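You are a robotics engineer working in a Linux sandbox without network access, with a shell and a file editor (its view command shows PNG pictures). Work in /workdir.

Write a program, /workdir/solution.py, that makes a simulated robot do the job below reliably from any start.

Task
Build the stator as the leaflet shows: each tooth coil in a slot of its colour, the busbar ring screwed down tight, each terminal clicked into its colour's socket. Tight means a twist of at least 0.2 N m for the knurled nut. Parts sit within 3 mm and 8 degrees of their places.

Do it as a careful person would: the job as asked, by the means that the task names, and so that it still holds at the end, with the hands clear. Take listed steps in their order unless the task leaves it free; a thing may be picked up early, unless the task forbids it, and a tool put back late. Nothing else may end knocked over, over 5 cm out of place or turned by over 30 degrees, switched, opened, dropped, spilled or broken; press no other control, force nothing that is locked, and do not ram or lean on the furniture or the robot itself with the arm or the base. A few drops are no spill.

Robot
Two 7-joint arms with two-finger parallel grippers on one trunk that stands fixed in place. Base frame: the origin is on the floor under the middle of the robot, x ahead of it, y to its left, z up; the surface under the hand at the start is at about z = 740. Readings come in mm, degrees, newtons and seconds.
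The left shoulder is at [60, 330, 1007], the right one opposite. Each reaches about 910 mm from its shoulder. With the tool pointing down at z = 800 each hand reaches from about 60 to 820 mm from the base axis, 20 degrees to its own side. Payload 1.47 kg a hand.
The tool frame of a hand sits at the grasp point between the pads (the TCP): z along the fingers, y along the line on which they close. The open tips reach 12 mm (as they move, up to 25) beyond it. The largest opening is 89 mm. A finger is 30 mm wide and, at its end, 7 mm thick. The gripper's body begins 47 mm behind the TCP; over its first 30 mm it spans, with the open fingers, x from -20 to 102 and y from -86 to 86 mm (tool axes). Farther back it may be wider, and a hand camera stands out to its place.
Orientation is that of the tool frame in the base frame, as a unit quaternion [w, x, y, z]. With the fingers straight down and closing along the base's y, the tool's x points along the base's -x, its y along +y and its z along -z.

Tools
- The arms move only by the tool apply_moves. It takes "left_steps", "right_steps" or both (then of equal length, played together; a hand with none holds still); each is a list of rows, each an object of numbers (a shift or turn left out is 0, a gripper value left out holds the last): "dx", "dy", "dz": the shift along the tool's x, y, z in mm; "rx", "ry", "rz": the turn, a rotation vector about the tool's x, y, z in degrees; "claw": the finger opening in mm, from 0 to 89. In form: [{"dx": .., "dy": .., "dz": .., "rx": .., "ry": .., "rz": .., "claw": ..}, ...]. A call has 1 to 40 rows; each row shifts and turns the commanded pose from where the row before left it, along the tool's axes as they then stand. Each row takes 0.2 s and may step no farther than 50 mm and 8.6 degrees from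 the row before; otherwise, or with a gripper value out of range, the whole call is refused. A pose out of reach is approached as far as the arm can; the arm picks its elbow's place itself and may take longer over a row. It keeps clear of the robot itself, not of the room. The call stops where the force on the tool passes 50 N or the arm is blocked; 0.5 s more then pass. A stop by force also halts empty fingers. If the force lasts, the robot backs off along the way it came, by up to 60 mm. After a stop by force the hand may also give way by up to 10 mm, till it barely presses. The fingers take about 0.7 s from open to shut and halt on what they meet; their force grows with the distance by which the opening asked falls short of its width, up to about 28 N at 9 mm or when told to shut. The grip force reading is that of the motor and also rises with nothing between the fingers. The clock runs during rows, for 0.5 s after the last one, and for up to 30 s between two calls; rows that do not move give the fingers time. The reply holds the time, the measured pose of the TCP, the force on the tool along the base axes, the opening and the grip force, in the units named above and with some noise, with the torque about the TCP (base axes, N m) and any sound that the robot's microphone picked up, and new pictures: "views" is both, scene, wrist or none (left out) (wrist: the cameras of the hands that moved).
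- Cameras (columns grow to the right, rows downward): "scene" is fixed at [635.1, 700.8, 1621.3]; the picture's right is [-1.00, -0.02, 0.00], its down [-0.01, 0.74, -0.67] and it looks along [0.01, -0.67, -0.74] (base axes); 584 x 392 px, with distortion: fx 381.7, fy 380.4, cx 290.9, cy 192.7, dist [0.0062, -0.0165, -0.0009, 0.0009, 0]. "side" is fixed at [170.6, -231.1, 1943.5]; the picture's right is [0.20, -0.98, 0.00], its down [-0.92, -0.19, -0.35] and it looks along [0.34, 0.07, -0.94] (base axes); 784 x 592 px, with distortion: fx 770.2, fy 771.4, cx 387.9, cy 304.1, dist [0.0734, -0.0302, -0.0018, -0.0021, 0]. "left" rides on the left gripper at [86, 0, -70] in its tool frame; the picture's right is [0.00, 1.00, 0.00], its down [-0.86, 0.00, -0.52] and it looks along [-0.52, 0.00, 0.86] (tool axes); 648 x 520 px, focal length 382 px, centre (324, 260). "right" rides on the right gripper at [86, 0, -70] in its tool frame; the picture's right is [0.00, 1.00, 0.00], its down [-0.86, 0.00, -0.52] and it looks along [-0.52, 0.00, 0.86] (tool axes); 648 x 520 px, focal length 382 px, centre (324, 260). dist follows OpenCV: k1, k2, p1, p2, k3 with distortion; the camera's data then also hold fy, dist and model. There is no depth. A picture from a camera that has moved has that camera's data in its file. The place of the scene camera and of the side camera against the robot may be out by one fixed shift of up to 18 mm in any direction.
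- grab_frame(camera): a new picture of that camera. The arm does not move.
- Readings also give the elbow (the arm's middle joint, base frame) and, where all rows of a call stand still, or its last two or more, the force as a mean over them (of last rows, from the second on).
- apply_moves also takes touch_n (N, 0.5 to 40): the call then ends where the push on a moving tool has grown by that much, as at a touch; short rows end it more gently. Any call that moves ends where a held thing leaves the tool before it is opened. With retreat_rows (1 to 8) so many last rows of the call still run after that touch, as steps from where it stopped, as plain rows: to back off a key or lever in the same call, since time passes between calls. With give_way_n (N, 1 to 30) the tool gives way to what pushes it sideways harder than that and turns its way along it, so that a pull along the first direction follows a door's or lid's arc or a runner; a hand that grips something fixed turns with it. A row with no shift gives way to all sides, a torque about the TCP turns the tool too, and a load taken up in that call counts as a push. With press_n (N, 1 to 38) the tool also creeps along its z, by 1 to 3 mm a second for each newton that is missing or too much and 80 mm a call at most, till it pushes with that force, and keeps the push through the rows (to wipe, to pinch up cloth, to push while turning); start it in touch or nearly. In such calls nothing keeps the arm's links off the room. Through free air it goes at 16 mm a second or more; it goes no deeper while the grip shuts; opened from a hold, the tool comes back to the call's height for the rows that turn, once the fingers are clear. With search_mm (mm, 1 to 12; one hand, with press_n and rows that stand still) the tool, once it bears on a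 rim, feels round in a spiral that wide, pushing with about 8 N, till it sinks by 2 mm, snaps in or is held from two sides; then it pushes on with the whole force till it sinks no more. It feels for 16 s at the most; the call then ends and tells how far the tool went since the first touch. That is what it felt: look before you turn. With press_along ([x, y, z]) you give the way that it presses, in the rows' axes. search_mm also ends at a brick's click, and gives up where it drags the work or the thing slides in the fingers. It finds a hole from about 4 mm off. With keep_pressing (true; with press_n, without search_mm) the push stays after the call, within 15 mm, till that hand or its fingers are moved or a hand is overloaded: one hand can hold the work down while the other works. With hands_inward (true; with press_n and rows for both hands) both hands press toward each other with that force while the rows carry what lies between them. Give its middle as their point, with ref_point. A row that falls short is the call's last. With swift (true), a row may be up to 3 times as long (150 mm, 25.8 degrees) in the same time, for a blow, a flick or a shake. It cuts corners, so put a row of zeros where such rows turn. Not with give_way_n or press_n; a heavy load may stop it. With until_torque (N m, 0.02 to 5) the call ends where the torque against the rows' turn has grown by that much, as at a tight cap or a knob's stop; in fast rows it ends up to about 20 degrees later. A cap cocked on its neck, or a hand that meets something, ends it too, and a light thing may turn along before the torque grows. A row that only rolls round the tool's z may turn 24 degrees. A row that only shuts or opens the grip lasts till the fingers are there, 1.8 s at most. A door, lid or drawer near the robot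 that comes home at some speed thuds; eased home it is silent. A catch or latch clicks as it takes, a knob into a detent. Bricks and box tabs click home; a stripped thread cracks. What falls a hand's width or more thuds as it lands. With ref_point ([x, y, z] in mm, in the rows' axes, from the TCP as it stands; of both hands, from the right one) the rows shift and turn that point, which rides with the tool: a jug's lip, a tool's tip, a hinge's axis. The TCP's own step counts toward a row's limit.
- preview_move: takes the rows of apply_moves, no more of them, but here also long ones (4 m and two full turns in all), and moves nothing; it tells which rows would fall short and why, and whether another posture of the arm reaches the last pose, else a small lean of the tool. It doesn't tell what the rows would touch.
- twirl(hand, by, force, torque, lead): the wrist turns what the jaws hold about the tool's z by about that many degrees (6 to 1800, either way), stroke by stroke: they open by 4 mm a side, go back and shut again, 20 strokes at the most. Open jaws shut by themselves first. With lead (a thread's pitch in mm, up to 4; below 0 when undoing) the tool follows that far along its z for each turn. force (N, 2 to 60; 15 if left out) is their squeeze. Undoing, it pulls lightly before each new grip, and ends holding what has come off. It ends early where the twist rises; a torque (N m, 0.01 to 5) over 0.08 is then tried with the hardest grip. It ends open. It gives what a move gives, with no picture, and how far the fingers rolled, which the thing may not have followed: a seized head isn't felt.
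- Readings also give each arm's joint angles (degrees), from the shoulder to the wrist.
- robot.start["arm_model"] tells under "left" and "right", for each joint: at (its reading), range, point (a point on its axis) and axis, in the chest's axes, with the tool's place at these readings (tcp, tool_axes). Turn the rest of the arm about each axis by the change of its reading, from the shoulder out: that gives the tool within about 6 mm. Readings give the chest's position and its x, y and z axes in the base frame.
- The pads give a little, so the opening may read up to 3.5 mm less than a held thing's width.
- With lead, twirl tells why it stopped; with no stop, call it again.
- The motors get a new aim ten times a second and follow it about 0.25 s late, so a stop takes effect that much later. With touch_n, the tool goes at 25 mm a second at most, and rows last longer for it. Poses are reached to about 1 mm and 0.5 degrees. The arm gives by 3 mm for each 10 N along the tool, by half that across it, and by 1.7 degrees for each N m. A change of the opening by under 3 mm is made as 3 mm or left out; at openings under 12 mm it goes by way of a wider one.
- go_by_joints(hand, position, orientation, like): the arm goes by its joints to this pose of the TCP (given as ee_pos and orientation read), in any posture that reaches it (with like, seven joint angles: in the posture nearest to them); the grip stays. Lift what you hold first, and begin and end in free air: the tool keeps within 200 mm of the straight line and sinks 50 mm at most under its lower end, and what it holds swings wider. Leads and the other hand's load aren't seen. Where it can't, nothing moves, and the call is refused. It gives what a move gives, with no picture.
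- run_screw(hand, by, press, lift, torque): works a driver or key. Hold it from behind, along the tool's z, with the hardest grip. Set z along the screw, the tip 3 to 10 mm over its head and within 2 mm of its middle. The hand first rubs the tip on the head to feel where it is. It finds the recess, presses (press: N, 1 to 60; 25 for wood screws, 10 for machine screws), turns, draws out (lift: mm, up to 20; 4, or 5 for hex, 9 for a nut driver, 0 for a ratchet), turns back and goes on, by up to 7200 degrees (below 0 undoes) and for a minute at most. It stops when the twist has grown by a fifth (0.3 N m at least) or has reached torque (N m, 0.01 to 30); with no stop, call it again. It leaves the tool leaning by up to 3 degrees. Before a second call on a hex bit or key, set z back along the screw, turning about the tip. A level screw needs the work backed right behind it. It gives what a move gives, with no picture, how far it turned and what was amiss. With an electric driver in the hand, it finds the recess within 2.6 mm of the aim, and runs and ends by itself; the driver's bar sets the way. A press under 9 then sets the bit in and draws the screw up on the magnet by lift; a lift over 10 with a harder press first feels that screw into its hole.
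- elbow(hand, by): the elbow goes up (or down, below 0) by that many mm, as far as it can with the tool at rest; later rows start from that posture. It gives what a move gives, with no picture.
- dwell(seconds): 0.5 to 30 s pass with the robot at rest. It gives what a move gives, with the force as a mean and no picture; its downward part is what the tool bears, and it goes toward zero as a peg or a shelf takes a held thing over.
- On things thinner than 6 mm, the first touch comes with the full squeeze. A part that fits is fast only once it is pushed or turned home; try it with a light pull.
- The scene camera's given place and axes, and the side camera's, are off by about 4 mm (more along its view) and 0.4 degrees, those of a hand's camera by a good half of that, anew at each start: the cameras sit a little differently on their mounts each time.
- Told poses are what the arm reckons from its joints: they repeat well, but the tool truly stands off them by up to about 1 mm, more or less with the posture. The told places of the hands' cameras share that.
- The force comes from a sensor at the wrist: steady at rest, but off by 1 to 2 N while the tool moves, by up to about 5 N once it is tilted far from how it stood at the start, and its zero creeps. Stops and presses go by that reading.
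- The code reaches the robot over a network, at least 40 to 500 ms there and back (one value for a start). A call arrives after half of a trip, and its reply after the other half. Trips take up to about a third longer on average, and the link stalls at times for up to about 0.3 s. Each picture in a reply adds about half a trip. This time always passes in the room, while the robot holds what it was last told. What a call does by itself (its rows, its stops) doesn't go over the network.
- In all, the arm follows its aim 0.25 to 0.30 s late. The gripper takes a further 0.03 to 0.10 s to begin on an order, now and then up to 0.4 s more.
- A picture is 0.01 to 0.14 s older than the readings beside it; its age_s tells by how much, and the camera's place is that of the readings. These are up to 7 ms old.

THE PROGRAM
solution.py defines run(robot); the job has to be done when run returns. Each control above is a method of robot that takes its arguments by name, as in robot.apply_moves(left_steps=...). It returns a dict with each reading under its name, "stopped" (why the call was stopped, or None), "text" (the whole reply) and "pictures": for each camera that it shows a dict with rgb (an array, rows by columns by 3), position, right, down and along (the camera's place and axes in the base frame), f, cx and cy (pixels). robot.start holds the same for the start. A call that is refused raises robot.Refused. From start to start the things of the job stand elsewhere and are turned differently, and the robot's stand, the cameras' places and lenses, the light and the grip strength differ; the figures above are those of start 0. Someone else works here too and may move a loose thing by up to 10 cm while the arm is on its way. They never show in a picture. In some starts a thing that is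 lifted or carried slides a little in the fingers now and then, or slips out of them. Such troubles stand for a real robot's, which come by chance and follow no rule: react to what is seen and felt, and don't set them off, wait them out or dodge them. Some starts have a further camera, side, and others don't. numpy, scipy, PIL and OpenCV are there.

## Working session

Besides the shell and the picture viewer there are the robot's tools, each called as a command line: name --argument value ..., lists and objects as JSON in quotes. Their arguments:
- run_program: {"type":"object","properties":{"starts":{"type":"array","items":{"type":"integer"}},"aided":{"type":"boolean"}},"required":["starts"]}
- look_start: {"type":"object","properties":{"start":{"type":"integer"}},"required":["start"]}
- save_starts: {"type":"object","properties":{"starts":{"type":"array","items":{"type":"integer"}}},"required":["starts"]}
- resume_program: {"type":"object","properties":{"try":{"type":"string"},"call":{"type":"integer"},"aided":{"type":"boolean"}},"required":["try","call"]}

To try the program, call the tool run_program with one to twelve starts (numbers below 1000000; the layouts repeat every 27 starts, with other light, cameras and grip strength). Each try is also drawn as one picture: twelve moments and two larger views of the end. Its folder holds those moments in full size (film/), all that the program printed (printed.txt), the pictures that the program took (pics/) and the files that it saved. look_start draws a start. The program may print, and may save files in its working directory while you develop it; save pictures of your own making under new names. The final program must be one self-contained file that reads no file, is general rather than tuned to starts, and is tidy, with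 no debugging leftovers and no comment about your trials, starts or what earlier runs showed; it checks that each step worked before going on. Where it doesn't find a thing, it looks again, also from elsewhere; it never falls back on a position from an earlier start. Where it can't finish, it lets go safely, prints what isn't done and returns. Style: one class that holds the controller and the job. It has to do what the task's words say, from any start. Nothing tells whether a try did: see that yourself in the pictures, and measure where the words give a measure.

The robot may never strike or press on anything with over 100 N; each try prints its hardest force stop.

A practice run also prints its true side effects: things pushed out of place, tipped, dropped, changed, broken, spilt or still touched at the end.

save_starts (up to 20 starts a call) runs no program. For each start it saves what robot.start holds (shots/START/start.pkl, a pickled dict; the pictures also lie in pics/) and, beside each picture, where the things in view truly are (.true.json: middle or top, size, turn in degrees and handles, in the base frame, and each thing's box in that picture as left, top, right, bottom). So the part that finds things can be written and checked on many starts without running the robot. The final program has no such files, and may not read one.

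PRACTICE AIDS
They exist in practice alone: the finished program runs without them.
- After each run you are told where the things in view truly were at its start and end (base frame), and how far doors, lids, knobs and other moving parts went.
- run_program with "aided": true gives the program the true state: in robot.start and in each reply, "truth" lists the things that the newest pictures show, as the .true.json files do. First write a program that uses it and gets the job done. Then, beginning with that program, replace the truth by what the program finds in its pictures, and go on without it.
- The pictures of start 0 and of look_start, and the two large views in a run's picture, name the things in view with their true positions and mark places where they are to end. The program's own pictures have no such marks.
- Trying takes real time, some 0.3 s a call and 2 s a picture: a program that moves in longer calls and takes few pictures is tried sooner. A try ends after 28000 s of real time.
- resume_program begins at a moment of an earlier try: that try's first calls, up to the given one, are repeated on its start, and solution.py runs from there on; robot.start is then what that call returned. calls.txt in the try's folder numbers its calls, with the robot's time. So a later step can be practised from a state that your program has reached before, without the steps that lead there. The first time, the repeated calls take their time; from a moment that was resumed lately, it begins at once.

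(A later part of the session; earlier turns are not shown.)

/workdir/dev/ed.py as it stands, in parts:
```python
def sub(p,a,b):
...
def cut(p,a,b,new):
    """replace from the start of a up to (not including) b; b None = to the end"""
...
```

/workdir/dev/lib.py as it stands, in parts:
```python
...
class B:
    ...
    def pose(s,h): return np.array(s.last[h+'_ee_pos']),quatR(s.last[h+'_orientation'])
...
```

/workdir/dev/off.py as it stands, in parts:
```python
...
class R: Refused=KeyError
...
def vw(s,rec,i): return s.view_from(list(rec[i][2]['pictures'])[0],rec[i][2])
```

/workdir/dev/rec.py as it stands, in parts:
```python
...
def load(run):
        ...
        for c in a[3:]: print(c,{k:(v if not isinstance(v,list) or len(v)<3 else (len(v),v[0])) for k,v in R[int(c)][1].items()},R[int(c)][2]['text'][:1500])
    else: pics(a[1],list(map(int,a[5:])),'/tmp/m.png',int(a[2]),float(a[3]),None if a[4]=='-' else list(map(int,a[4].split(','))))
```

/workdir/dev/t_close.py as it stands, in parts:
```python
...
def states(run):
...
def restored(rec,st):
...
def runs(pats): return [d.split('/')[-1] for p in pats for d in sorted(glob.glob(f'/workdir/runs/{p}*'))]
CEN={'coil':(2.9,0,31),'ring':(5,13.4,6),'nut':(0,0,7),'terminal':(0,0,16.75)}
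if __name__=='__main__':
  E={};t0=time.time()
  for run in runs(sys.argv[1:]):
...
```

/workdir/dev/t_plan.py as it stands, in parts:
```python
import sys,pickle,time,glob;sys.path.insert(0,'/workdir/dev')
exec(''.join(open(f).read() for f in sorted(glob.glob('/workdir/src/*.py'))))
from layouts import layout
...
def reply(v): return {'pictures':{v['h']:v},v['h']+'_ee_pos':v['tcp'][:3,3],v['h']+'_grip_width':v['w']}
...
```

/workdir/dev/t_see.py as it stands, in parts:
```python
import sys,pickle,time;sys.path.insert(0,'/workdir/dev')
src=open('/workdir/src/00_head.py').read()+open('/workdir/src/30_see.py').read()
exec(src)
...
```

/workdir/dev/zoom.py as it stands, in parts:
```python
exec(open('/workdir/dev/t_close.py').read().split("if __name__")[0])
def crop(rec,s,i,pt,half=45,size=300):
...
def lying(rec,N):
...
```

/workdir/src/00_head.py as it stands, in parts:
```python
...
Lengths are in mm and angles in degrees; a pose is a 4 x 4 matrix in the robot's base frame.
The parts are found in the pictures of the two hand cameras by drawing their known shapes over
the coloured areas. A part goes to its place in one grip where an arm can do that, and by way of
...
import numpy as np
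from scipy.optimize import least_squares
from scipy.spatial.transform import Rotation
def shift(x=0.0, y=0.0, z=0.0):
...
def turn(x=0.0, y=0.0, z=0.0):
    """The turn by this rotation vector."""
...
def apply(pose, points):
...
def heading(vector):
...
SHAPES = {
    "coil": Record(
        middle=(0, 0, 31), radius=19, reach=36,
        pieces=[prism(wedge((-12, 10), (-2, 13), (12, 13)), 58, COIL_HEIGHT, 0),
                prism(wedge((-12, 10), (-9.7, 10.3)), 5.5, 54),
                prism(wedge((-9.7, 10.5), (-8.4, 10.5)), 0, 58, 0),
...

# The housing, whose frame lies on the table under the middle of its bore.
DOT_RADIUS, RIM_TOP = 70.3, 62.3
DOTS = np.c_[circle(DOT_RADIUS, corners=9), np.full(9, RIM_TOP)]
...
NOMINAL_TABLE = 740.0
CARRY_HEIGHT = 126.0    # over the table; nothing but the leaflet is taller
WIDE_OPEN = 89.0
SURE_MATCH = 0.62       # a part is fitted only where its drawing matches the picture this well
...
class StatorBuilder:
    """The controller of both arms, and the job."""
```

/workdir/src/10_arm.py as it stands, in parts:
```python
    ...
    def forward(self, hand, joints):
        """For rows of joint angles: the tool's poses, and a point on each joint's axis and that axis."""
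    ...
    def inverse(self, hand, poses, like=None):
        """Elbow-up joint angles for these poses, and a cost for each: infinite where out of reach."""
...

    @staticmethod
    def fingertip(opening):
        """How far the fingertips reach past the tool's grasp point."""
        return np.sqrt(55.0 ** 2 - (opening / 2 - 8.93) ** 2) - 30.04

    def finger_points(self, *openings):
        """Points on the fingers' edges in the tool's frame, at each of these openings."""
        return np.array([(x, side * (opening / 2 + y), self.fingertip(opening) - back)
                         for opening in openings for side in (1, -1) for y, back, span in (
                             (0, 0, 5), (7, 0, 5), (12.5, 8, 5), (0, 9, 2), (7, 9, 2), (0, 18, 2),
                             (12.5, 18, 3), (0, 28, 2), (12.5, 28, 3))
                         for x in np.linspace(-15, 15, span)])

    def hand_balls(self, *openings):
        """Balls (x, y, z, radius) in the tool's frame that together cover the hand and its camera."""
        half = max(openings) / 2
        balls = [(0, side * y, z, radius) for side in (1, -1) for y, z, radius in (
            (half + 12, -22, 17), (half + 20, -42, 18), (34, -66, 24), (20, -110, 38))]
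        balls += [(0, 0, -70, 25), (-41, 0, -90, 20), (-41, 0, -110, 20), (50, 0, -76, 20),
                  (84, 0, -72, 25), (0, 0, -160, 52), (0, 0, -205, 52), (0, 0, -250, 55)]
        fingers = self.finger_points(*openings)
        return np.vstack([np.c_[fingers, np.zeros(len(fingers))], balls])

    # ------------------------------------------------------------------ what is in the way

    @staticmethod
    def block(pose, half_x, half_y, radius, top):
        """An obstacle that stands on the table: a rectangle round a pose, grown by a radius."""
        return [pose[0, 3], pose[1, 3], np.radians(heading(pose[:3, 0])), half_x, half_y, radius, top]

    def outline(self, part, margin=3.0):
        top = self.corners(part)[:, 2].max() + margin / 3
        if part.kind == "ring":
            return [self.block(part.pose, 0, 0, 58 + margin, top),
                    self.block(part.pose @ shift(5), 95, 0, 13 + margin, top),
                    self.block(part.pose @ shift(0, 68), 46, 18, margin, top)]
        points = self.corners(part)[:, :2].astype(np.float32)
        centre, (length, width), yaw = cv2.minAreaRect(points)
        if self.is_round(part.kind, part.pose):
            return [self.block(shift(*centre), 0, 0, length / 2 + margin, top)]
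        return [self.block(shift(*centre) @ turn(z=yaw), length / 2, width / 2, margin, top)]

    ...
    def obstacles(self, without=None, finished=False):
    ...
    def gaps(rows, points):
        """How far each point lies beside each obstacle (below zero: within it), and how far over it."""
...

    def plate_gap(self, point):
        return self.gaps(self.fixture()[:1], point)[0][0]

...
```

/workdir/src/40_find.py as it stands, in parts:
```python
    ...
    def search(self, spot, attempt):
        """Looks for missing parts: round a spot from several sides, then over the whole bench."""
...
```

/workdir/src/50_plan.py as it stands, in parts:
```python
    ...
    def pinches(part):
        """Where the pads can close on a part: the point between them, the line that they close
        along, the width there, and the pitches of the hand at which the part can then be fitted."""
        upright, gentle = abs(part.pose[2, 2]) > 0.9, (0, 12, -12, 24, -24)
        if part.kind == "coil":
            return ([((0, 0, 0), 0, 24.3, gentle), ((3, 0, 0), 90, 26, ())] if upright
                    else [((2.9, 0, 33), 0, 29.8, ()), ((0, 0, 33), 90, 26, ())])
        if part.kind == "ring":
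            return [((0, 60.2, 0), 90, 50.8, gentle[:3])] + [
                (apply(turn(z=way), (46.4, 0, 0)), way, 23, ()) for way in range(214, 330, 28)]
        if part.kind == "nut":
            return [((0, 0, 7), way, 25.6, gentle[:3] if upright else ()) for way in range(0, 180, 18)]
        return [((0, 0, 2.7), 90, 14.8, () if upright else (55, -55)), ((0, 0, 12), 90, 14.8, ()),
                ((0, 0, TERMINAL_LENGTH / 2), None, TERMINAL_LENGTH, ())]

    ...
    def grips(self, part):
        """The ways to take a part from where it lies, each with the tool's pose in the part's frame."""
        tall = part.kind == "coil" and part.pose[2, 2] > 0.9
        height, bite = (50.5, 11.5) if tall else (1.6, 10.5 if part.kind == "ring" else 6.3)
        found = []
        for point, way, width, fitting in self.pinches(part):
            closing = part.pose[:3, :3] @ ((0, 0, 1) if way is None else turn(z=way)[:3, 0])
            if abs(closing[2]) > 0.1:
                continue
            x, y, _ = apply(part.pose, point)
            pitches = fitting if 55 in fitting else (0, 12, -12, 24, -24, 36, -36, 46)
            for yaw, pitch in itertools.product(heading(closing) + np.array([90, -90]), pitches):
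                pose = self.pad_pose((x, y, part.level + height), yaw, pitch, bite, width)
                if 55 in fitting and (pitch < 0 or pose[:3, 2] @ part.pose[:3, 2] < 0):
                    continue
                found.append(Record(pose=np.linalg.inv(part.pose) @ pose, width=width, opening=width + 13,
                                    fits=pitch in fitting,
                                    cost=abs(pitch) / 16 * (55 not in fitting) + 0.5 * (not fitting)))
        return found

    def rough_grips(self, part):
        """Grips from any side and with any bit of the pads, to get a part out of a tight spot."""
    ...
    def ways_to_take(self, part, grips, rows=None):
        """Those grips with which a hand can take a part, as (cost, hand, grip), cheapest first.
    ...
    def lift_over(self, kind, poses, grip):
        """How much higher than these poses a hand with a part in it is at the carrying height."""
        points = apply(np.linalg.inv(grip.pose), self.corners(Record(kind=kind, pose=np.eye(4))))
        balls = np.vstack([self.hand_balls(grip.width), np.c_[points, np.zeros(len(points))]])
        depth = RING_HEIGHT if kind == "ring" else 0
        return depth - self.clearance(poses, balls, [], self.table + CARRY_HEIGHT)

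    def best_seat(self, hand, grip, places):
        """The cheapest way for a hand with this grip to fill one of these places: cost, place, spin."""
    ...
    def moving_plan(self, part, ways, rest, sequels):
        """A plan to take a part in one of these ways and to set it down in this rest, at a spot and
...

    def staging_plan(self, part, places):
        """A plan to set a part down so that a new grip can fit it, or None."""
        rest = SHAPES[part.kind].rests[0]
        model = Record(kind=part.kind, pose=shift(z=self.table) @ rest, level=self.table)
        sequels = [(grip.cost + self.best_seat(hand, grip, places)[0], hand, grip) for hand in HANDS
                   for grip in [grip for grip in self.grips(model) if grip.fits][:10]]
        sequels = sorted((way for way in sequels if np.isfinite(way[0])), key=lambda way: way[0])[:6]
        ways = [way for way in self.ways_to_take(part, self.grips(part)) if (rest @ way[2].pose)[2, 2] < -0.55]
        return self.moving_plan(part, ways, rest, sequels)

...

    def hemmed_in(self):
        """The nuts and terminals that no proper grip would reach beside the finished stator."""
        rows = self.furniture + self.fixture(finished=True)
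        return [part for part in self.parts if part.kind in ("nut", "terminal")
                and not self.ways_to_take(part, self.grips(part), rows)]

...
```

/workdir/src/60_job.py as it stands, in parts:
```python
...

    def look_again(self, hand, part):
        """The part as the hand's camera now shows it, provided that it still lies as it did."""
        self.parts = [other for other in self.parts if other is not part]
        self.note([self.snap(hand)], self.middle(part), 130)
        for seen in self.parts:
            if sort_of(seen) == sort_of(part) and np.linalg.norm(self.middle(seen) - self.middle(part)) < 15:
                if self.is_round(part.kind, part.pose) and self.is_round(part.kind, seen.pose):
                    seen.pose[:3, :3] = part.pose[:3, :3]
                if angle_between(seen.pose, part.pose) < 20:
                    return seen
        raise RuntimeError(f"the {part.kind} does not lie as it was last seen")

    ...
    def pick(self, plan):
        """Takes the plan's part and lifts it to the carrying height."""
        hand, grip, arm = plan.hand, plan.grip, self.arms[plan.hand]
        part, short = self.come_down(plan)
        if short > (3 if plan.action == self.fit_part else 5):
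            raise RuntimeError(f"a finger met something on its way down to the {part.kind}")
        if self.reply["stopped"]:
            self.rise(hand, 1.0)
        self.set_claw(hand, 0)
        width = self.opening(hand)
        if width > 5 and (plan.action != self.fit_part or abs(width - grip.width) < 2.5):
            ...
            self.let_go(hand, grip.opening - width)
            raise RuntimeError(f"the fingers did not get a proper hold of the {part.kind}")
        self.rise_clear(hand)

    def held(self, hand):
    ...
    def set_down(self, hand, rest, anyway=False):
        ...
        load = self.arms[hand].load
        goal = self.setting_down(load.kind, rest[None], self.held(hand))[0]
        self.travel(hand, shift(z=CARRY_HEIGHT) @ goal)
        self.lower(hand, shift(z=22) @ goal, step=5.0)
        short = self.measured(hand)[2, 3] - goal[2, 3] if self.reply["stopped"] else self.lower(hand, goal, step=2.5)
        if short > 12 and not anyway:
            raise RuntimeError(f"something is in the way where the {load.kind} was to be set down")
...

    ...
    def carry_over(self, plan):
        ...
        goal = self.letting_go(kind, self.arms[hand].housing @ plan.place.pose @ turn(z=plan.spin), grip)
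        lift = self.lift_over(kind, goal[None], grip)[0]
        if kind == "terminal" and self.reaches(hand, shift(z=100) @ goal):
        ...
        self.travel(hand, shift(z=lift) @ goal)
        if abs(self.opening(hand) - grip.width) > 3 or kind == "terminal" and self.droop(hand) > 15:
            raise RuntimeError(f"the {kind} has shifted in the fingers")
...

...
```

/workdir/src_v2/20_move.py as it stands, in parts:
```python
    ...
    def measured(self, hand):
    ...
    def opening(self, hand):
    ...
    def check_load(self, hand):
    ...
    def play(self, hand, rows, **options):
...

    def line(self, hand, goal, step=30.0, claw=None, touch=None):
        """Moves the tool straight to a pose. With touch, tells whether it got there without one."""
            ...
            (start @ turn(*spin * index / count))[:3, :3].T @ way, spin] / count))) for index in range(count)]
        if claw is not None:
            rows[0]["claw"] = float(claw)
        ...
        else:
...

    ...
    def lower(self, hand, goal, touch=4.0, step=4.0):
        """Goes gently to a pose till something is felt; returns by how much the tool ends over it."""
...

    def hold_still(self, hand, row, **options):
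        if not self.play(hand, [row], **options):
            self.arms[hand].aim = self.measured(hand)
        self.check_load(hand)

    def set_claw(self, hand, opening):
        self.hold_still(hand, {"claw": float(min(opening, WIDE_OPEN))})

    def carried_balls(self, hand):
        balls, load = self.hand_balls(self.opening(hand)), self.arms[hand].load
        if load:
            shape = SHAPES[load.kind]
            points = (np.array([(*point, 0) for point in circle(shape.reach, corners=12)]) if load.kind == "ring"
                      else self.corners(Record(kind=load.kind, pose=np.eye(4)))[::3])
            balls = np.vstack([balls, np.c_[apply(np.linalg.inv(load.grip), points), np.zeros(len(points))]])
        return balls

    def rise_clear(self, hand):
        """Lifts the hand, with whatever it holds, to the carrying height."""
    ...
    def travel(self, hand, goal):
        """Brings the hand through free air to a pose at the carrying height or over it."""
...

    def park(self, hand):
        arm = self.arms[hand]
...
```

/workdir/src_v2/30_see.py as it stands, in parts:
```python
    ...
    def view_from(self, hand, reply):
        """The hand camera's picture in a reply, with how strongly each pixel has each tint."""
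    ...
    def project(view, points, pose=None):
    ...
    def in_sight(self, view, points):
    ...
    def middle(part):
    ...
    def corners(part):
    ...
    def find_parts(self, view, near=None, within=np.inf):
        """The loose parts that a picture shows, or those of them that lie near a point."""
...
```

```bash
cd /workdir && cat > dev/lying_set.py <<'EOF'
"""collects the views of coils that lie (aided runs) into /tmp/lying.pkl"""
exec(open('/workdir/dev/t_close.py').read().split("\nif __name__")[0])
out=[]
for run in runs(sys.argv[1:]):
    rec=load(run);S=states(run)
    if not S: continue
    for i,r in enumerate(rec):
        if not i or not r[2].get('pictures'): continue
        T=[t for t in r[2].get('truth',[]) if 'coil' in t['name'] and t['tilt']>20]
        if not T: continue
        st=max([x for x in S if x['n']<=i] or S[:1],key=lambda x:x['n']);s=restored(rec,st);h=list(r[2]['pictures'])[0]
        v=vw(s,rec,i)
        for t in T:
            c=np.array(t['centre'])
            if s.in_sight(v,c+np.array([(a,b,0) for a in(-32,32) for b in(-32,32)])).all():
                out.append(dict(run=run,i=i,t=t,px=s.project(v,c),dist=np.linalg.norm(c-v.pose[:3,3]),st=st,start={k:x for k,x in rec[0][2].items()},reply=r[2],hand=h))
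pickle.dump(out,open('/tmp/lying.pkl','wb'))
from collections import defaultdict
G=defaultdict(list)
for o in out: G[(o['run'],o['t']['name'][:3],tuple(int(x) for x in o['t']['centre']),o['t']['tilt'],o['t']['yaw'])].append(o)
ims=[]
for k,g in G.items():
    o=min(g,key=lambda o:o['dist']);print(len(ims),k,len(g),o['i'],round(o['dist']),o['t']['size'])
    r=int(45*382/o['dist']);im=cv2.getRectSubPix(o['reply']['pictures'][o['hand']]['rgb'][...,::-1].copy(),(2*r,2*r),tuple(map(float,o['px'])))
    im=cv2.resize(im,(250,250),interpolation=cv2.INTER_CUBIC);cv2.putText(im,str(len(ims)),(4,18),0,0.6,(255,255,255),2);ims.append(im)
while len(ims)%6: ims.append(np.zeros_like(ims[0]))
cv2.imwrite('/tmp/m.png',np.vstack([np.hstack(ims[i:i+6]) for i in range(0,len(ims),6)]))
EOF
python3 dev/lying_set.py 016 017 020 | cut -c1-150
```

```text
0 ('016_start28', 'red', (783, -48, 753), 90, 165.0) 36 102 337 [31.0, 27.0, 62.0]
1 ('017_start36', 'yel', (640, -186, 755), 90, 45.0) 56 118 321 [31.0, 27.0, 62.0]
2 ('017_start43', 'yel', (705, 561, 753), 90, 19.0) 3 206 169 [31.0, 27.0, 62.0]
3 ('020_start62', 'red', (201, -143, 771), 180, 30.0) 20 192 451 [31.0, 27.0, 62.0]
4 ('020_start62', 'red', (790, 162, 753), 90, -46.0) 7 144 192 [31.0, 27.0, 62.0]
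5 ('020_start62', 'red', (484, 199, 753), 90, -46.0) 1 159 164 [31.0, 27.0, 62.0]
6 ('020_start72', 'yel', (342, 88, 753), 90, 44.0) 4 194 169 [31.0, 27.0, 62.0]
7 ('020_start72', 'blu', (367, 215, 755), 90, -55.0) 38 633 170 [31.0, 27.0, 62.0]
8 ('020_start72', 'yel', (530, -84, 756), 90, 70.0) 13 234 170 [31.0, 27.0, 62.0]
9 ('020_start72', 'yel', (532, -81, 756), 90, 70.0) 2 278 191 [31.0, 27.0, 62.0]
10 ('020_start72', 'yel', (532, -81, 753), 90, 63.0) 2 294 193 [31.0, 27.0, 62.0]
11 ('020_start72', 'yel', (536, -76, 753), 90, 64.0) 8 330 193 [31.0, 27.0, 62.0]
12 ('020_start78', 'red', (531, 95, 753), 90, 31.0) 37 285 169 [31.0, 27.0, 62.0]
13 ('020_start78', 'red', (526, 103, 753), 90, 61.0) 1 300 171 [31.0, 27.0, 62.0]
14 ('020_start78', 'red', (713, 402, 755), 90, 13.0) 3 343 168 [31.0, 27.0, 62.0]
15 ('020_start78', 'red', (615, 150, 755), 90, -15.0) 5 399 163 [31.0, 27.0, 62.0]
16 ('020_start78', 'red', (570, 100, 755), 90, 45.0) 1 429 189 [31.0, 27.0, 62.0]
17 ('020_start79', 'yel', (477, -257, 753), 90, 4.0) 2 178 167 [31.0, 27.0, 62.0]
```

View /tmp/m.png

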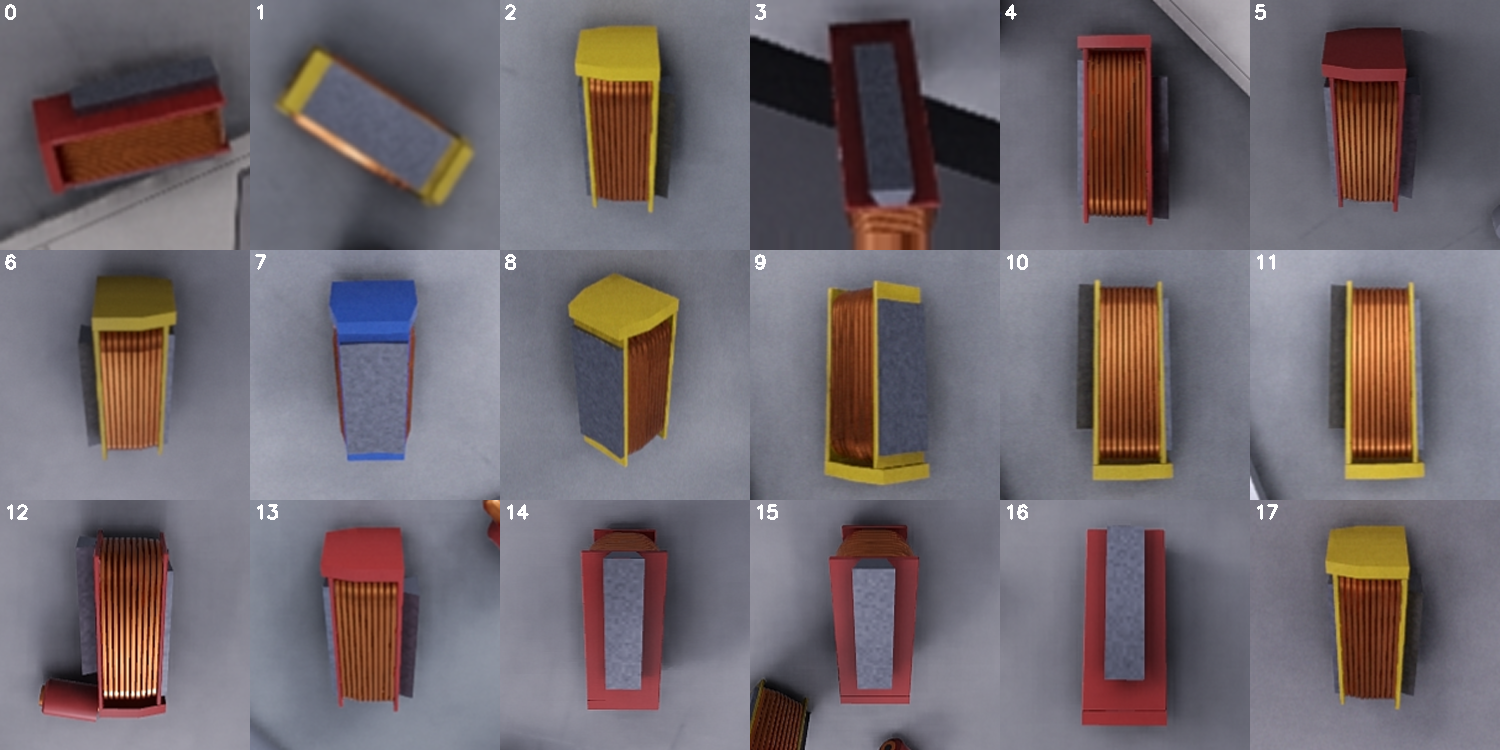

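```bash
cd /workdir && cat > /tmp/mv.py <<'EOF'
import sys,glob,re;sys.path.insert(0,'/workdir/dev')
from rec import load
import numpy as np
for d in sorted(glob.glob('/workdir/runs/01[67]*')+glob.glob('/workdir/runs/020*')):
    run=d.split('/')[-1];R=load(run);prev=None;pi=0
    L={int(l.split()[0]):l for l in open(d+'/log.txt') if l[0].isdigit()}
    for i,r in enumerate(R):
        if not r[2].get('pictures'): continue
        T=[(t['name'],np.array(t['centre'])) for t in r[2].get('truth',[])]
        if prev:
            G=[np.array(eval(re.search(r'p=(\[.*?\])',L[k])[1])) for k in range(pi+1,i) if 'pick>set_claw' in L[k] and 'w=0.0' not in L[k]]
            for n,c in prev:
                if c[2]<780 and not any(m==n and np.linalg.norm(c-e)<12 for m,e in T) and not any(np.linalg.norm((g-c)[:2])<70 for g in G):
                    new=[e for m,e in T if m==n and not any(k==n and np.linalg.norm(e-f)<12 for k,f in prev)]
                    h=r[2][list(r[2]['pictures'])[0]+'_ee_pos']
                    print(run,pi,i,n[:10],c[:2],'->',[e.tolist() for e in new][:1],'hand',np.round(h[:2]),L[i].split()[3][:24])
        prev,pi=T,i
EOF
python3 /tmp/mv.py | head -30 | cut -c1-170
```

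```text
016_start28 0 6 terminal h [715. 160.] -> [] hand [664. 450.] get_bearings>survey>look
016_start28 12 15 terminal h [715. 160.] -> [] hand [ 664. -451.] get_bearings>survey>look
016_start28 32 34 terminal h [715. 160.] -> [] hand [ 567. -142.] get_bearings>calibrate>l
016_start28 38 40 terminal h [715. 160.] -> [] hand [ 574. -109.] get_bearings>calibrate>l
016_start28 50 54 terminal h [715. 160.] -> [] hand [ 726. -155.] pick>look_again>look_aga
016_start28 91 102 terminal h [715. 160.] -> [] hand [658. -55.] search>look_at>look_from
016_start28 112 115 terminal h [715. 160.] -> [] hand [ 620. -540.] survey>look_from>snap
016_start28 124 126 terminal h [715. 160.] -> [] hand [490. 364.] survey>look_from>snap
016_start28 130 133 terminal h [715. 160.] -> [] hand [ 710. -360.] survey>look_from>snap
016_start28 148 151 terminal h [715. 160.] -> [] hand [ 665. -450.] survey>look_from>snap
016_start28 166 169 terminal h [715. 160.] -> [] hand [ 620. -540.] survey>look_from>snap
016_start28 178 180 terminal h [715. 160.] -> [] hand [489. 365.] survey>look_from>snap
016_start28 184 187 terminal h [715. 160.] -> [] hand [ 710. -360.] survey>look_from>snap
016_start28 202 205 terminal h [715. 160.] -> [] hand [ 664. -450.] survey>look_from>snap
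016_start28 220 223 terminal h [715. 160.] -> [] hand [ 620. -540.] survey>look_from>snap
016_start28 232 234 terminal h [715. 160.] -> [] hand [489. 364.] survey>look_from>snap
016_start28 238 241 terminal h [715. 160.] -> [] hand [ 710. -360.] survey>look_from>snap
016_start28 256 259 terminal h [715. 160.] -> [] hand [ 665. -450.] survey>look_from>snap
016_start28 274 277 terminal h [715. 160.] -> [] hand [ 620. -540.] survey>look_from>snap
016_start28 286 288 terminal h [715. 160.] -> [] hand [490. 365.] survey>look_from>snap
016_start28 292 295 terminal h [715. 160.] -> [] hand [ 709. -360.] survey>look_from>snap
016_start28 310 313 terminal h [715. 160.] -> [] hand [ 665. -450.] survey>look_from>snap
016_start28 328 331 terminal h [715. 160.] -> [] hand [ 619. -540.] survey>look_from>snap
016_start28 340 342 terminal h [715. 160.] -> [] hand [490. 364.] survey>look_from>snap
016_start28 346 349 terminal h [715. 160.] -> [] hand [ 710. -360.] survey>look_from>snap
016_start28 364 367 terminal h [715. 160.] -> [] hand [ 665. -450.] survey>look_from>snap
016_start33 12 15 terminal h [715. 160.] -> [] hand [ 664. -451.] get_bearings>survey>look
016_start33 32 34 terminal h [715. 160.] -> [] hand [ 569. -149.] get_bearings>calibrate>l
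016_start33 38 40 terminal h [715. 160.] -> [] hand [ 574. -111.] get_bearings>calibrate>l
016_start33 54 72 terminal h [715. 160.] -> [] hand [ 491. -291.] pick>look_again>look_agaTraceback (most recent call last):
  File "/tmp/mv.py", line 16, in <module>
    print(run,pi,i,n[:10],c[:2],'->',[e.tolist() for e in new][:1],'hand',np.round(h[:2]),L[i].split()[3][:24])
    ~~~~~^^^^^^^^^^^^^^^^^^^^^^^^^^^^^^^^^^^^^^^^^^^^^^^^^^^^^^^^^^^^^^^^^^^^^^^^^^^^^^^^^^^^^^^^^^^^^^^^^^^^^^
BrokenPipeError: [Errno 32] Broken pipe
```

```bash
cd /workdir && sed -i "s/for t in r\[2\].get('truth',\[\])\]/for t in r[2].get('truth',[]) if 'holder' not in t['name']]/; s/^\( *\)h=r\[2\]/\1if not new: continue\n\1h=r[2]/" /tmp/mv.py && python3 /tmp/mv.py | head -30 | cut -c1-150
```

```text
016_start40 386 396 yellow ter [662. 199.] -> [[572.0, 185.0, 748.0]] hand [663. 239.] search>look_at>look_from
017_start38 374 385 red termin [537. 272.] -> [[621.0, 307.0, 748.0]] hand [480. 271.] search>look_at>look_from
020_start72 124 134 blue tooth [415. 199.] -> [[367.0, 215.0, 755.0]] hand [509. 141.] search>look_at>look_from
020_start75 290 299 knurled nu [651. 431.] -> [[684.0, 474.0, 747.0]] hand [614. 429.] search>look_at>look_from
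020_start75 338 340 knurled nu [ -478. -1439.] -> [[-538.0, -1500.0, 12.0]] hand [573.  32.] search>look_at>look_from
020_start77 223 232 busbar rin [ 778. -338.] -> [[852.0, -288.0, 746.0]] hand [ 687. -315.] search>look_at>look_from
```

```bash
cd /workdir && grep -B1 "DBG DROOP" runs/020_start79/log.txt | grep snap | cut -c1-90; python3 dev/rec.py 020_start79 2 0.8 - $(grep -B1 "DBG DROOP" runs/020_start79/log.txt | grep snap | cut -d' ' -f1 | head -2) && echo ok
```

```text
383 t=1000 L carry_over>droop>droop>snap n=1 p=[696.7, -111.6, 958.1] F=[1.7, 0.8, 1.8] w=
405 t=1033 R carry_over>droop>droop>snap n=1 p=[692.0, -81.4, 957.2] F=[0.3, 0.3, 0.4] w=1
432 t=1073 R carry_over>droop>droop>snap n=1 p=[692.0, -81.5, 957.5] F=[0.2, 0.6, 0.1] w=1
470 t=1134 L carry_over>droop>droop>snap n=1 p=[702.3, -46.9, 957.9] F=[1.6, 0.5, 1.6] w=1
ok
```

View /tmp/m.png

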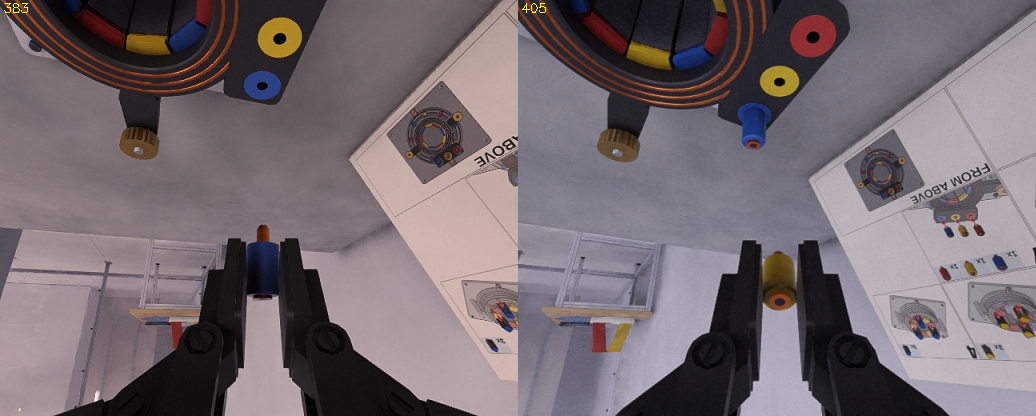

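```bash
cd /workdir && cat > /tmp/e.py <<'EOF'
exec(open('/workdir/dev/ed.py').read())
# ---- moving
cut('20_move.py','    def line(self','        if claw is not None:','''    @staticmethod
    def rows_between(start, goal, step):
        """The rows that lead straight from one tool pose to another."""
        way = goal[:3, 3] - start[:3, 3]
        spin = Rotation.from_matrix(start[:3, :3].T @ goal[:3, :3]).as_rotvec(degrees=True)
        count = int(min(MOST_ROWS, max(1, np.ceil(np.linalg.norm(way) / step), np.ceil(np.linalg.norm(spin) / 7))))
        return [dict(zip(("dx", "dy", "dz", "rx", "ry", "rz"), map(float, np.r_[
            (start @ turn(*spin * index / count))[:3, :3].T @ way, spin] / count))) for index in range(count)]

    def line(self, hand, goal, step=30.0, claw=None, touch=None):
        """Moves the tool straight to a pose. With touch, tells whether it got there without one."""
        arm = self.arms[hand]
        start, way = arm.aim, goal[:3, 3] - arm.aim[:3, 3]
        rows = self.rows_between(start, goal, step)
''')
cut('20_move.py','    def hold_still','    def set_claw','''    def hold_still(self, hand, row, **options):
        if not self.play(hand, [row], **options):
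            self.arms[hand].aim = self.measured(hand)
        self.check_load(hand)

''')
cut('20_move.py','    def carried_balls','    def rise_clear','''    def carried_balls(self, hand):
        """Balls in the tool's frame that cover the hand and what it holds."""
        balls, load = self.hand_balls(self.opening(hand)), self.arms[hand].load
        if load:
            points = (RING_COVER if load.kind == "ring"
                      else self.corners(Record(kind=load.kind, pose=np.eye(4)))[::3])
            balls = np.vstack([balls, np.c_[apply(np.linalg.inv(load.grip), points), np.zeros(len(points))]])
        return balls

''')
sub('20_move.py','''    def park(self, hand):''','''    def low_way(self, hand, goal):
        """Poses that lead from where the hand is to over a goal. They climb as late and sink as
        soon as what stands on the way allows."""
        arm = self.arms[hand]
        start = self.inverse(hand, arm.aim[None], [self.reply[hand + "_joint angles"]])[0][0]
        end = self.inverse(hand, shift(z=40) @ goal[None])[0][0]
        poses = self.forward(hand, np.linspace(start, end, 9))[0]
        count = max(np.linalg.norm(np.diff(poses[:, :2, 3], axis=0), axis=1).max() / CARRY_STEP,
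                    max(map(angle_between, poses, poses[1:])) / 6) * 8
        path = np.linspace(start, end, int(count) + 2)
        poses = self.forward(hand, path)[0]
        poses[0], poses[-1] = arm.aim, goal
        heights = poses[:, 2, 3] + self.lack_of_room(poses, self.carried_balls(hand), self.obstacles())
        heights[[0, -1]] = np.maximum(heights[[0, -1]], poses[[0, -1], 2, 3])
        heights = maximum_filter1d(heights, 3)
        poses[:, 2, 3] = np.minimum(np.maximum.accumulate(heights), np.maximum.accumulate(heights[::-1])[::-1])
        return poses

    def carry(self, hand, goal):
        """Brings the held part over a tool pose, slowly and low: if it slips, it does not go far."""
        arm = self.arms[hand]
        way = [arm.aim, *self.low_way(hand, goal)]
        rows = [row for start, end in zip(way, way[1:]) for row in self.rows_between(start, end, 1.2 * CARRY_STEP)]
        for first in range(0, len(rows), MOST_ROWS):
            if not self.play(hand, rows[first:first + MOST_ROWS]):
                arm.aim = self.measured(hand)
                self.check_load(hand)
                raise RuntimeError(f"the {hand} hand was stopped on its way")
        arm.aim = way[-1]
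        self.check_load(hand)

    def park(self, hand):''')
sub('10_arm.py','''    def plate_gap(self''','''    def lack_of_room(self, poses, balls, rows):
        """By how much each tool pose is too low for these balls to pass the obstacles and the table."""
        centres = np.einsum("nij,bj->nbi", poses[:, :3, :3], balls[:, :3]) + poses[:, None, :3, 3]
        beside, above = self.gaps(rows, centres)
        radii = balls[:, 3] + CARRY_MARGIN
        squares = radii[:, None] ** 2 - np.maximum(beside, 0) ** 2
        lacks = np.where(squares > 0, np.sqrt(np.abs(squares)) - above, -np.inf).max(2)
        return np.maximum(lacks, self.table + radii - centres[..., 2]).max(1)

    def plate_gap(self''')
sub('00_head.py','''from scipy.optimize''','''from scipy.ndimage import maximum_filter1d
from scipy.optimize''')
sub('00_head.py','''CARRY_HEIGHT = 126.0    # over the table; nothing but the leaflet is taller
''','''CLEAR_HEIGHT = 126.0    # over the table; nothing but the leaflet is taller
CARRY_MARGIN = 20.0     # the room that a carried part keeps from everything
CARRY_STEP = 20.0       # per row of 0.2 s
MOST_ROWS = 40
''')
sub('00_head.py','''
# The housing, whose''','''# Points that cover the ring's underside; its far side may hang a little when it is held.
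RING_COVER = np.array([(x, y, (y - 60) / 20) for x in range(-110, 111, 20) for y in range(-55, 90, 20)
                       if abs(x) < 60 or abs(y) < 20])

# The housing, whose''')
# ---- job
sub('60_job.py','''        """Takes the plan's part and lifts it to the carrying height."""''','''        """Takes the plan's part, and feels that it comes free."""''')
sub('60_job.py','''hold of the {part.kind}")
        self.rise_clear(hand)
''','''hold of the {part.kind}")
''')
sub('60_job.py','''        self.travel(hand, shift(z=CARRY_HEIGHT) @ goal)
        self.lower(hand, shift(z=22) @ goal, step=5.0)
        short = self.measured(hand)[2, 3] - goal[2, 3] if self.reply["stopped"] else self.lower(hand, goal, step=2.5)
''','''        self.carry(hand, goal)
        self.lower(hand, shift(z=15) @ goal, step=5.0)
        short = self.measured(hand)[2, 3] - goal[2, 3] if self.reply["stopped"] else self.lower(hand, goal, step=2.5)
''')
cut('60_job.py','        lift = self.lift_over(kind, goal[None], grip)[0]','        if abs(self.opening(hand) - grip.width)','''        self.carry(hand, shift(z=40 * (kind == "terminal")) @ goal)
''')
import re,glob
for f in glob.glob('/workdir/src/*.py')+['/workdir/dev/t_why.py']:
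    s=open(f).read();open(f,'w').write(s.replace('CARRY_HEIGHT','CLEAR_HEIGHT').replace('the carrying height','the clear height'))
# ---- planning
cut('50_plan.py','''        if part.kind == "coil":
            return ([((0, 0, 0), 0, 24.3''','''        if part.kind == "ring":
            return [((0, 60.2''','''        if part.kind == "coil" and part.pose[2, 2] > 0.9:
            return [((0, 0, 0), 0, 24.3, gentle), ((3, 0, 0), 90, 26, ())]
        if part.kind == "coil":
            spans = {way: self.corners(Record(kind="coil", pose=turn(z=-way)))[:, 0]
                     for way in ((0, 90) if upright else [heading(part.pose[2]) + 90])}
            return [(apply(turn(z=way), ((span.min() + span.max()) / 2, 0, 33)), way, np.ptp(span), ())
                    for way, span in spans.items()]
''')
sub('50_plan.py','''    @staticmethod
    def pinches(part):''','''    def pinches(self, part):''')
sub('50_plan.py','tall = part.kind == "coil" and part.pose[2, 2] > 0.9','tall = part.kind == "coil" and abs(part.pose[2, 2]) > 0.9')
cut('50_plan.py','    def staging_plan','    def hemmed_in','''    @staticmethod
    def next_rests(part):
        """The rests in which to set a part down next. A coil on its head is laid on a side first."""
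        rests = SHAPES[part.kind].rests
        return rests[1:3] if part.kind == "coil" and part.pose[2, 2] < -0.9 else rests[:1]

    def grips_for(self, part, rests):
        """Those grips on a part with which it can be set down in one of these rests, the best first."""
        return sorted((grip for grip in self.grips(part) if any((rest @ grip.pose)[2, 2] < -0.55 for rest in rests)),
                      key=lambda grip: grip.cost)

    def onward_ways(self, part):
        return [(0, hand, grip) for hand in HANDS for grip in self.grips_for(part, self.next_rests(part))[:2]]

    def staging_plan(self, part, places):
        """A plan to set a part down so that a new grip can fit it, or at least stand it up; or None."""
        for rest in self.next_rests(part):
            model = Record(kind=part.kind, pose=shift(z=self.table) @ rest, level=self.table)
            fitting = [grip for grip in self.grips(model) if grip.fits][:10]
            sequels = [(grip.cost + self.best_seat(hand, grip, places)[0], hand, grip)
                       for hand in HANDS for grip in fitting] or self.onward_ways(model)
            sequels = sorted((way for way in sequels if np.isfinite(way[0])), key=lambda way: way[0])[:6]
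            plan = self.moving_plan(part, self.ways_to_take(part, self.grips_for(part, [rest])), rest, sequels)
            if plan:
                return plan
        return None

    def clearing_plan(self, part):
        """A plan to move a part as it lies to a roomy spot, or None."""
        ways = self.ways_to_take(part, self.grips(part) + self.rough_grips(part))
        return self.moving_plan(part, ways, shift(z=-part.level) @ part.pose, self.onward_ways(part))

''')
sub('60_job.py','''                    seen.pose[:3, :3] = part.pose[:3, :3]
''','''                    seen.pose[:3, :3] = part.pose[:3, :3]
                if part.kind == "coil" and max(abs(seen.pose[2, 2]), abs(part.pose[2, 2])) < 0.5:
                    seen.pose = self.lie_of(seen) @ np.linalg.inv(self.lie_of(part)) @ part.pose
''')
sub('60_job.py','''    def look_again(self''','''    def lie_of(self, coil):
        """A level frame under a lying coil: what the grip goes by, whichever side is up."""
        x, y, *_ = self.outline(coil)[0]
        return shift(x, y, coil.level) @ turn(z=heading(coil.pose[:3, 2]))

    def look_again(self''')
EOF
python3 /tmp/e.py && python3 dev/t_plan2.py 1 4 8 25 | cut -c1-260; cat dev/t_lying.py | head -30; ls dev/t_see2.py && sed -n 1,30p dev/t_see2.py
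```

```text
1 [7, 7] cR0/2.2 cR12/2.5 *cR24/3.8 cR0/1.2 cR0/1.1 cR0/1.4 cL12/2.2 cL0/1.0 cR0/1.1 cL0/2.0 *rR0/2.2 rR0/1.4 nR0/0.4 nR0/0.4 *tL-24/4.2 tR55/1.5 tL55/2.2 tL55/1.8 4.7
4 [7, 6] cL0/1.4 cR0/1.4 *cR0/1.8 cL0/1.4 cR0/1.0 cL0/1.4 cL0/1.6 cL12/2.0 cR24/2.9 cL24/3.2 *tL12/1.9 rR12/2.5 nL0/0.3 nL0/0.4 *tL12/3.7 tL55/1.9 *tL-12/3.5 tR55/2.0 tR55/2.1 5.3
8 [7, 7] cL0/1.2 cR0/1.3 cL12/2.2 cR0/0.9 cL0/1.5 cL12/1.7 cR0/1.4 cL12/1.9 *cL46/6.3 cL0/1.3 rR0/1.4 nL0/0.3 nL0/0.7 *tR24/5.5 tR55/1.6 tL55/2.0 *tL12/3.4 tL55/1.7 2.9
25 [5, 7] cR0/1.1 cL12/1.9 cL24/4.5 cR0/0.9 cL0/1.7 *cL36/4.7 cR0/1.2 cR0/1.3 cL12/2.1 cL12/2.3 *tR36/4.1 *rR0/2.2 rR0/1.4 nR0/0.4 *nL0/0.9 nR0/0.4 tL55/2.2 tR55/2.0 *tL0/2.5 tL55/1.7 7.1
exec(open('/workdir/dev/zoom.py').read())
for run in runs(sys.argv[1:]):
    rec=load(run);s=restored(rec,states(run)[0]);o=[]
    for i,t in list(lying(rec,names(run)))[:12]:
        v=vw(s,rec,i);c=np.array(t['centre'])
        if not s.in_sight(v,c+[(a,b,0) for a in(-30,30) for b in (-30,30)]).all(): continue
        P=[p for p in s.find_parts(v,c,50) if np.linalg.norm(s.middle(p)-c)<35]
        o.append(f"{i}/{np.linalg.norm(c-v.pose[:3,3]):.0f}:"+(','.join(f"{p.kind[0]}{p.score:.2f} e{np.linalg.norm((apply(p.pose,CEN[p.kind])-c)[:2]):.1f} up{p.pose[2,:3].round().astype(int).tolist()} z{heading(p.pose[:3,2]):.0f}".replace(', ','') for p in P) or '-'))
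    if o: print(run,' | '.join(o))
dev/t_see2.py
exec(open('/workdir/dev/t_see.py').read().split("if __name__")[0])
A=[];bad=[];F=[];miss=0
for st in (1,2,3,4,7,8):
    V=pickle.load(open(f'/workdir/runs/010_start{st}/views.pkl','rb'));s=S(V[0]);T=layout(st);seen=set()
    for i,v in enumerate(V):
        view=s.view_from(v['h'],reply(v))
        for p in s.find_parts(view):
            c,y=truthpose(p)
            k=min(range(len(T)),key=lambda k:np.linalg.norm(c[:2]-T[k]['centre'][:2]));t=T[k];d=np.linalg.norm(c[:2]-t['centre'][:2])
            ok=d<12 and p.kind in t['name'] and (p.colour or '') in t['name'] and abs(c[2]-t['centre'][2])<3
            dy=0 if p.kind=='nut' else (y-t['yaw']+180)%360-180
            if ok:
                A.append((p.score,d,abs(dy)));seen.add(k)
                if abs(dy)>10: bad.append((p.kind[0],round(p.score,2),round(dy)))
            else: F.append((p.kind,round(p.score,2)))
    miss+=sum(k not in seen and 'holder' not in t['name'] for k,t in enumerate(T))
A=np.array(A);print(len(A),np.percentile(A[:,0],[0,10,50]).round(2),np.percentile(A[:,1],[50,90]).round(1),np.percentile(A[:,2],[50,90]).round(1),'miss',miss,'F',F,'bad',bad)
```

```bash
cd /workdir && cat > dev/t_ly2.py <<'EOF'
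"""recognition of the coils that lie: per coil, found/total views, errors and how the cap's side was read"""
exec(open('/workdir/dev/t_close.py').read().split("\nif __name__")[0])
from collections import defaultdict
G=defaultdict(list)
for o in pickle.load(open('/tmp/lying.pkl','rb')): G[(o['run'][4:],o['t']['name'][:3],tuple(int(x) for x in o['t']['centre']),o['t']['tilt'])].append(o)
t0=time.time();n=0
for gi,(k,g) in enumerate(G.items()):
    g=sorted(g,key=lambda o:o['dist']);g=g[:3]+g[3::max(1,len(g)//6)];res=[]
    for o in g:
        r=R();r.start=o['start'];s=StatorBuilder(r);s.__dict__.update(o['st']['d']);v=s.view_from(o['hand'],o['reply']);c=np.array(o['t']['centre']);n+=1
        P=[p for p in s.find_parts(v,c,70) if np.linalg.norm(s.middle(p)-c)<45]
        Q=sorted([p for p in P if p.kind=='coil' and p.colour[:3]==k[1]],key=lambda p:-p.score)
        x=''.join('+'+p.kind[0]+f'{p.score*100:.0f}' for p in P if p.kind!='coil')
        if not Q: res.append('-'+x);continue
        p=Q[0];e=np.linalg.norm((apply(p.pose,CEN['coil'])-c)[:2])
        res.append(f"{p.score*100:.0f}/"+('U' if p.pose[2,2]>0.9 else 'D' if p.pose[2,2]<-0.9 else f"{heading(p.pose[:3,2]):.0f}")+(f'!{e:.0f}' if e>3.5 else '')+x)
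    print(gi,k[1],int(g[0]['t']['yaw']),' '.join(res))
print(n,round(time.time()-t0))
EOF
python3 dev/t_ly2.py; python3 dev/t_see2.py
```

```text
0 red 165 76/-105 72/-105 74/-105 72/-105 75/-105 74/-104 76/-104 79/-105 75/-106
1 yel 45 58/-158 58/-158 57/-158 56/-158 49/-159 61/-158 50/-159 63/-157 68/-157
2 yel 19 81/109 82/109 77/110
3 red 30 - - - - - - - - -
4 red -46 79/44 77/44 77/44 74/44 73/44 77/44 75/44
5 red -46 81/44
6 yel 44 84/-46 83/-46 76/-46 81/-46
7 blu -55 -+t60 -+t60 -+t54 -+t55 -+t47+t53 -+t47+t52 -+t48 - -
8 yel 70 47/164!7 48/160!7 - 57/160!8 - - 55/161!7 48/162!9
9 yel 70 49/160!7 61/161!8
10 yel 63 83/153 77/153
11 yel 64 82/154 81/154 82/154 81/154 77/154 76/154 79/154 -
12 red 31 59/120 - - - 62/121 61/120 - 60/120 53/120
13 red 61 83/151
14 red 13 81/-165 85/-165 84/-165
15 red -15 79/165 80/165 81/165 81/165 84/165
16 red 45 87/-135
17 yel 4 83/95 83/95
92 20Traceback (most recent call last):
  File "/workdir/dev/t_see2.py", line 7, in <module>
    for p in s.find_parts(view):
             ~~~~~~~~~~~~^^^^^^
  File "<string>", line 412, in find_parts
  File "<string>", line 400, in shows_fixture
AttributeError: 'S' object has no attribute 'furniture'
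```

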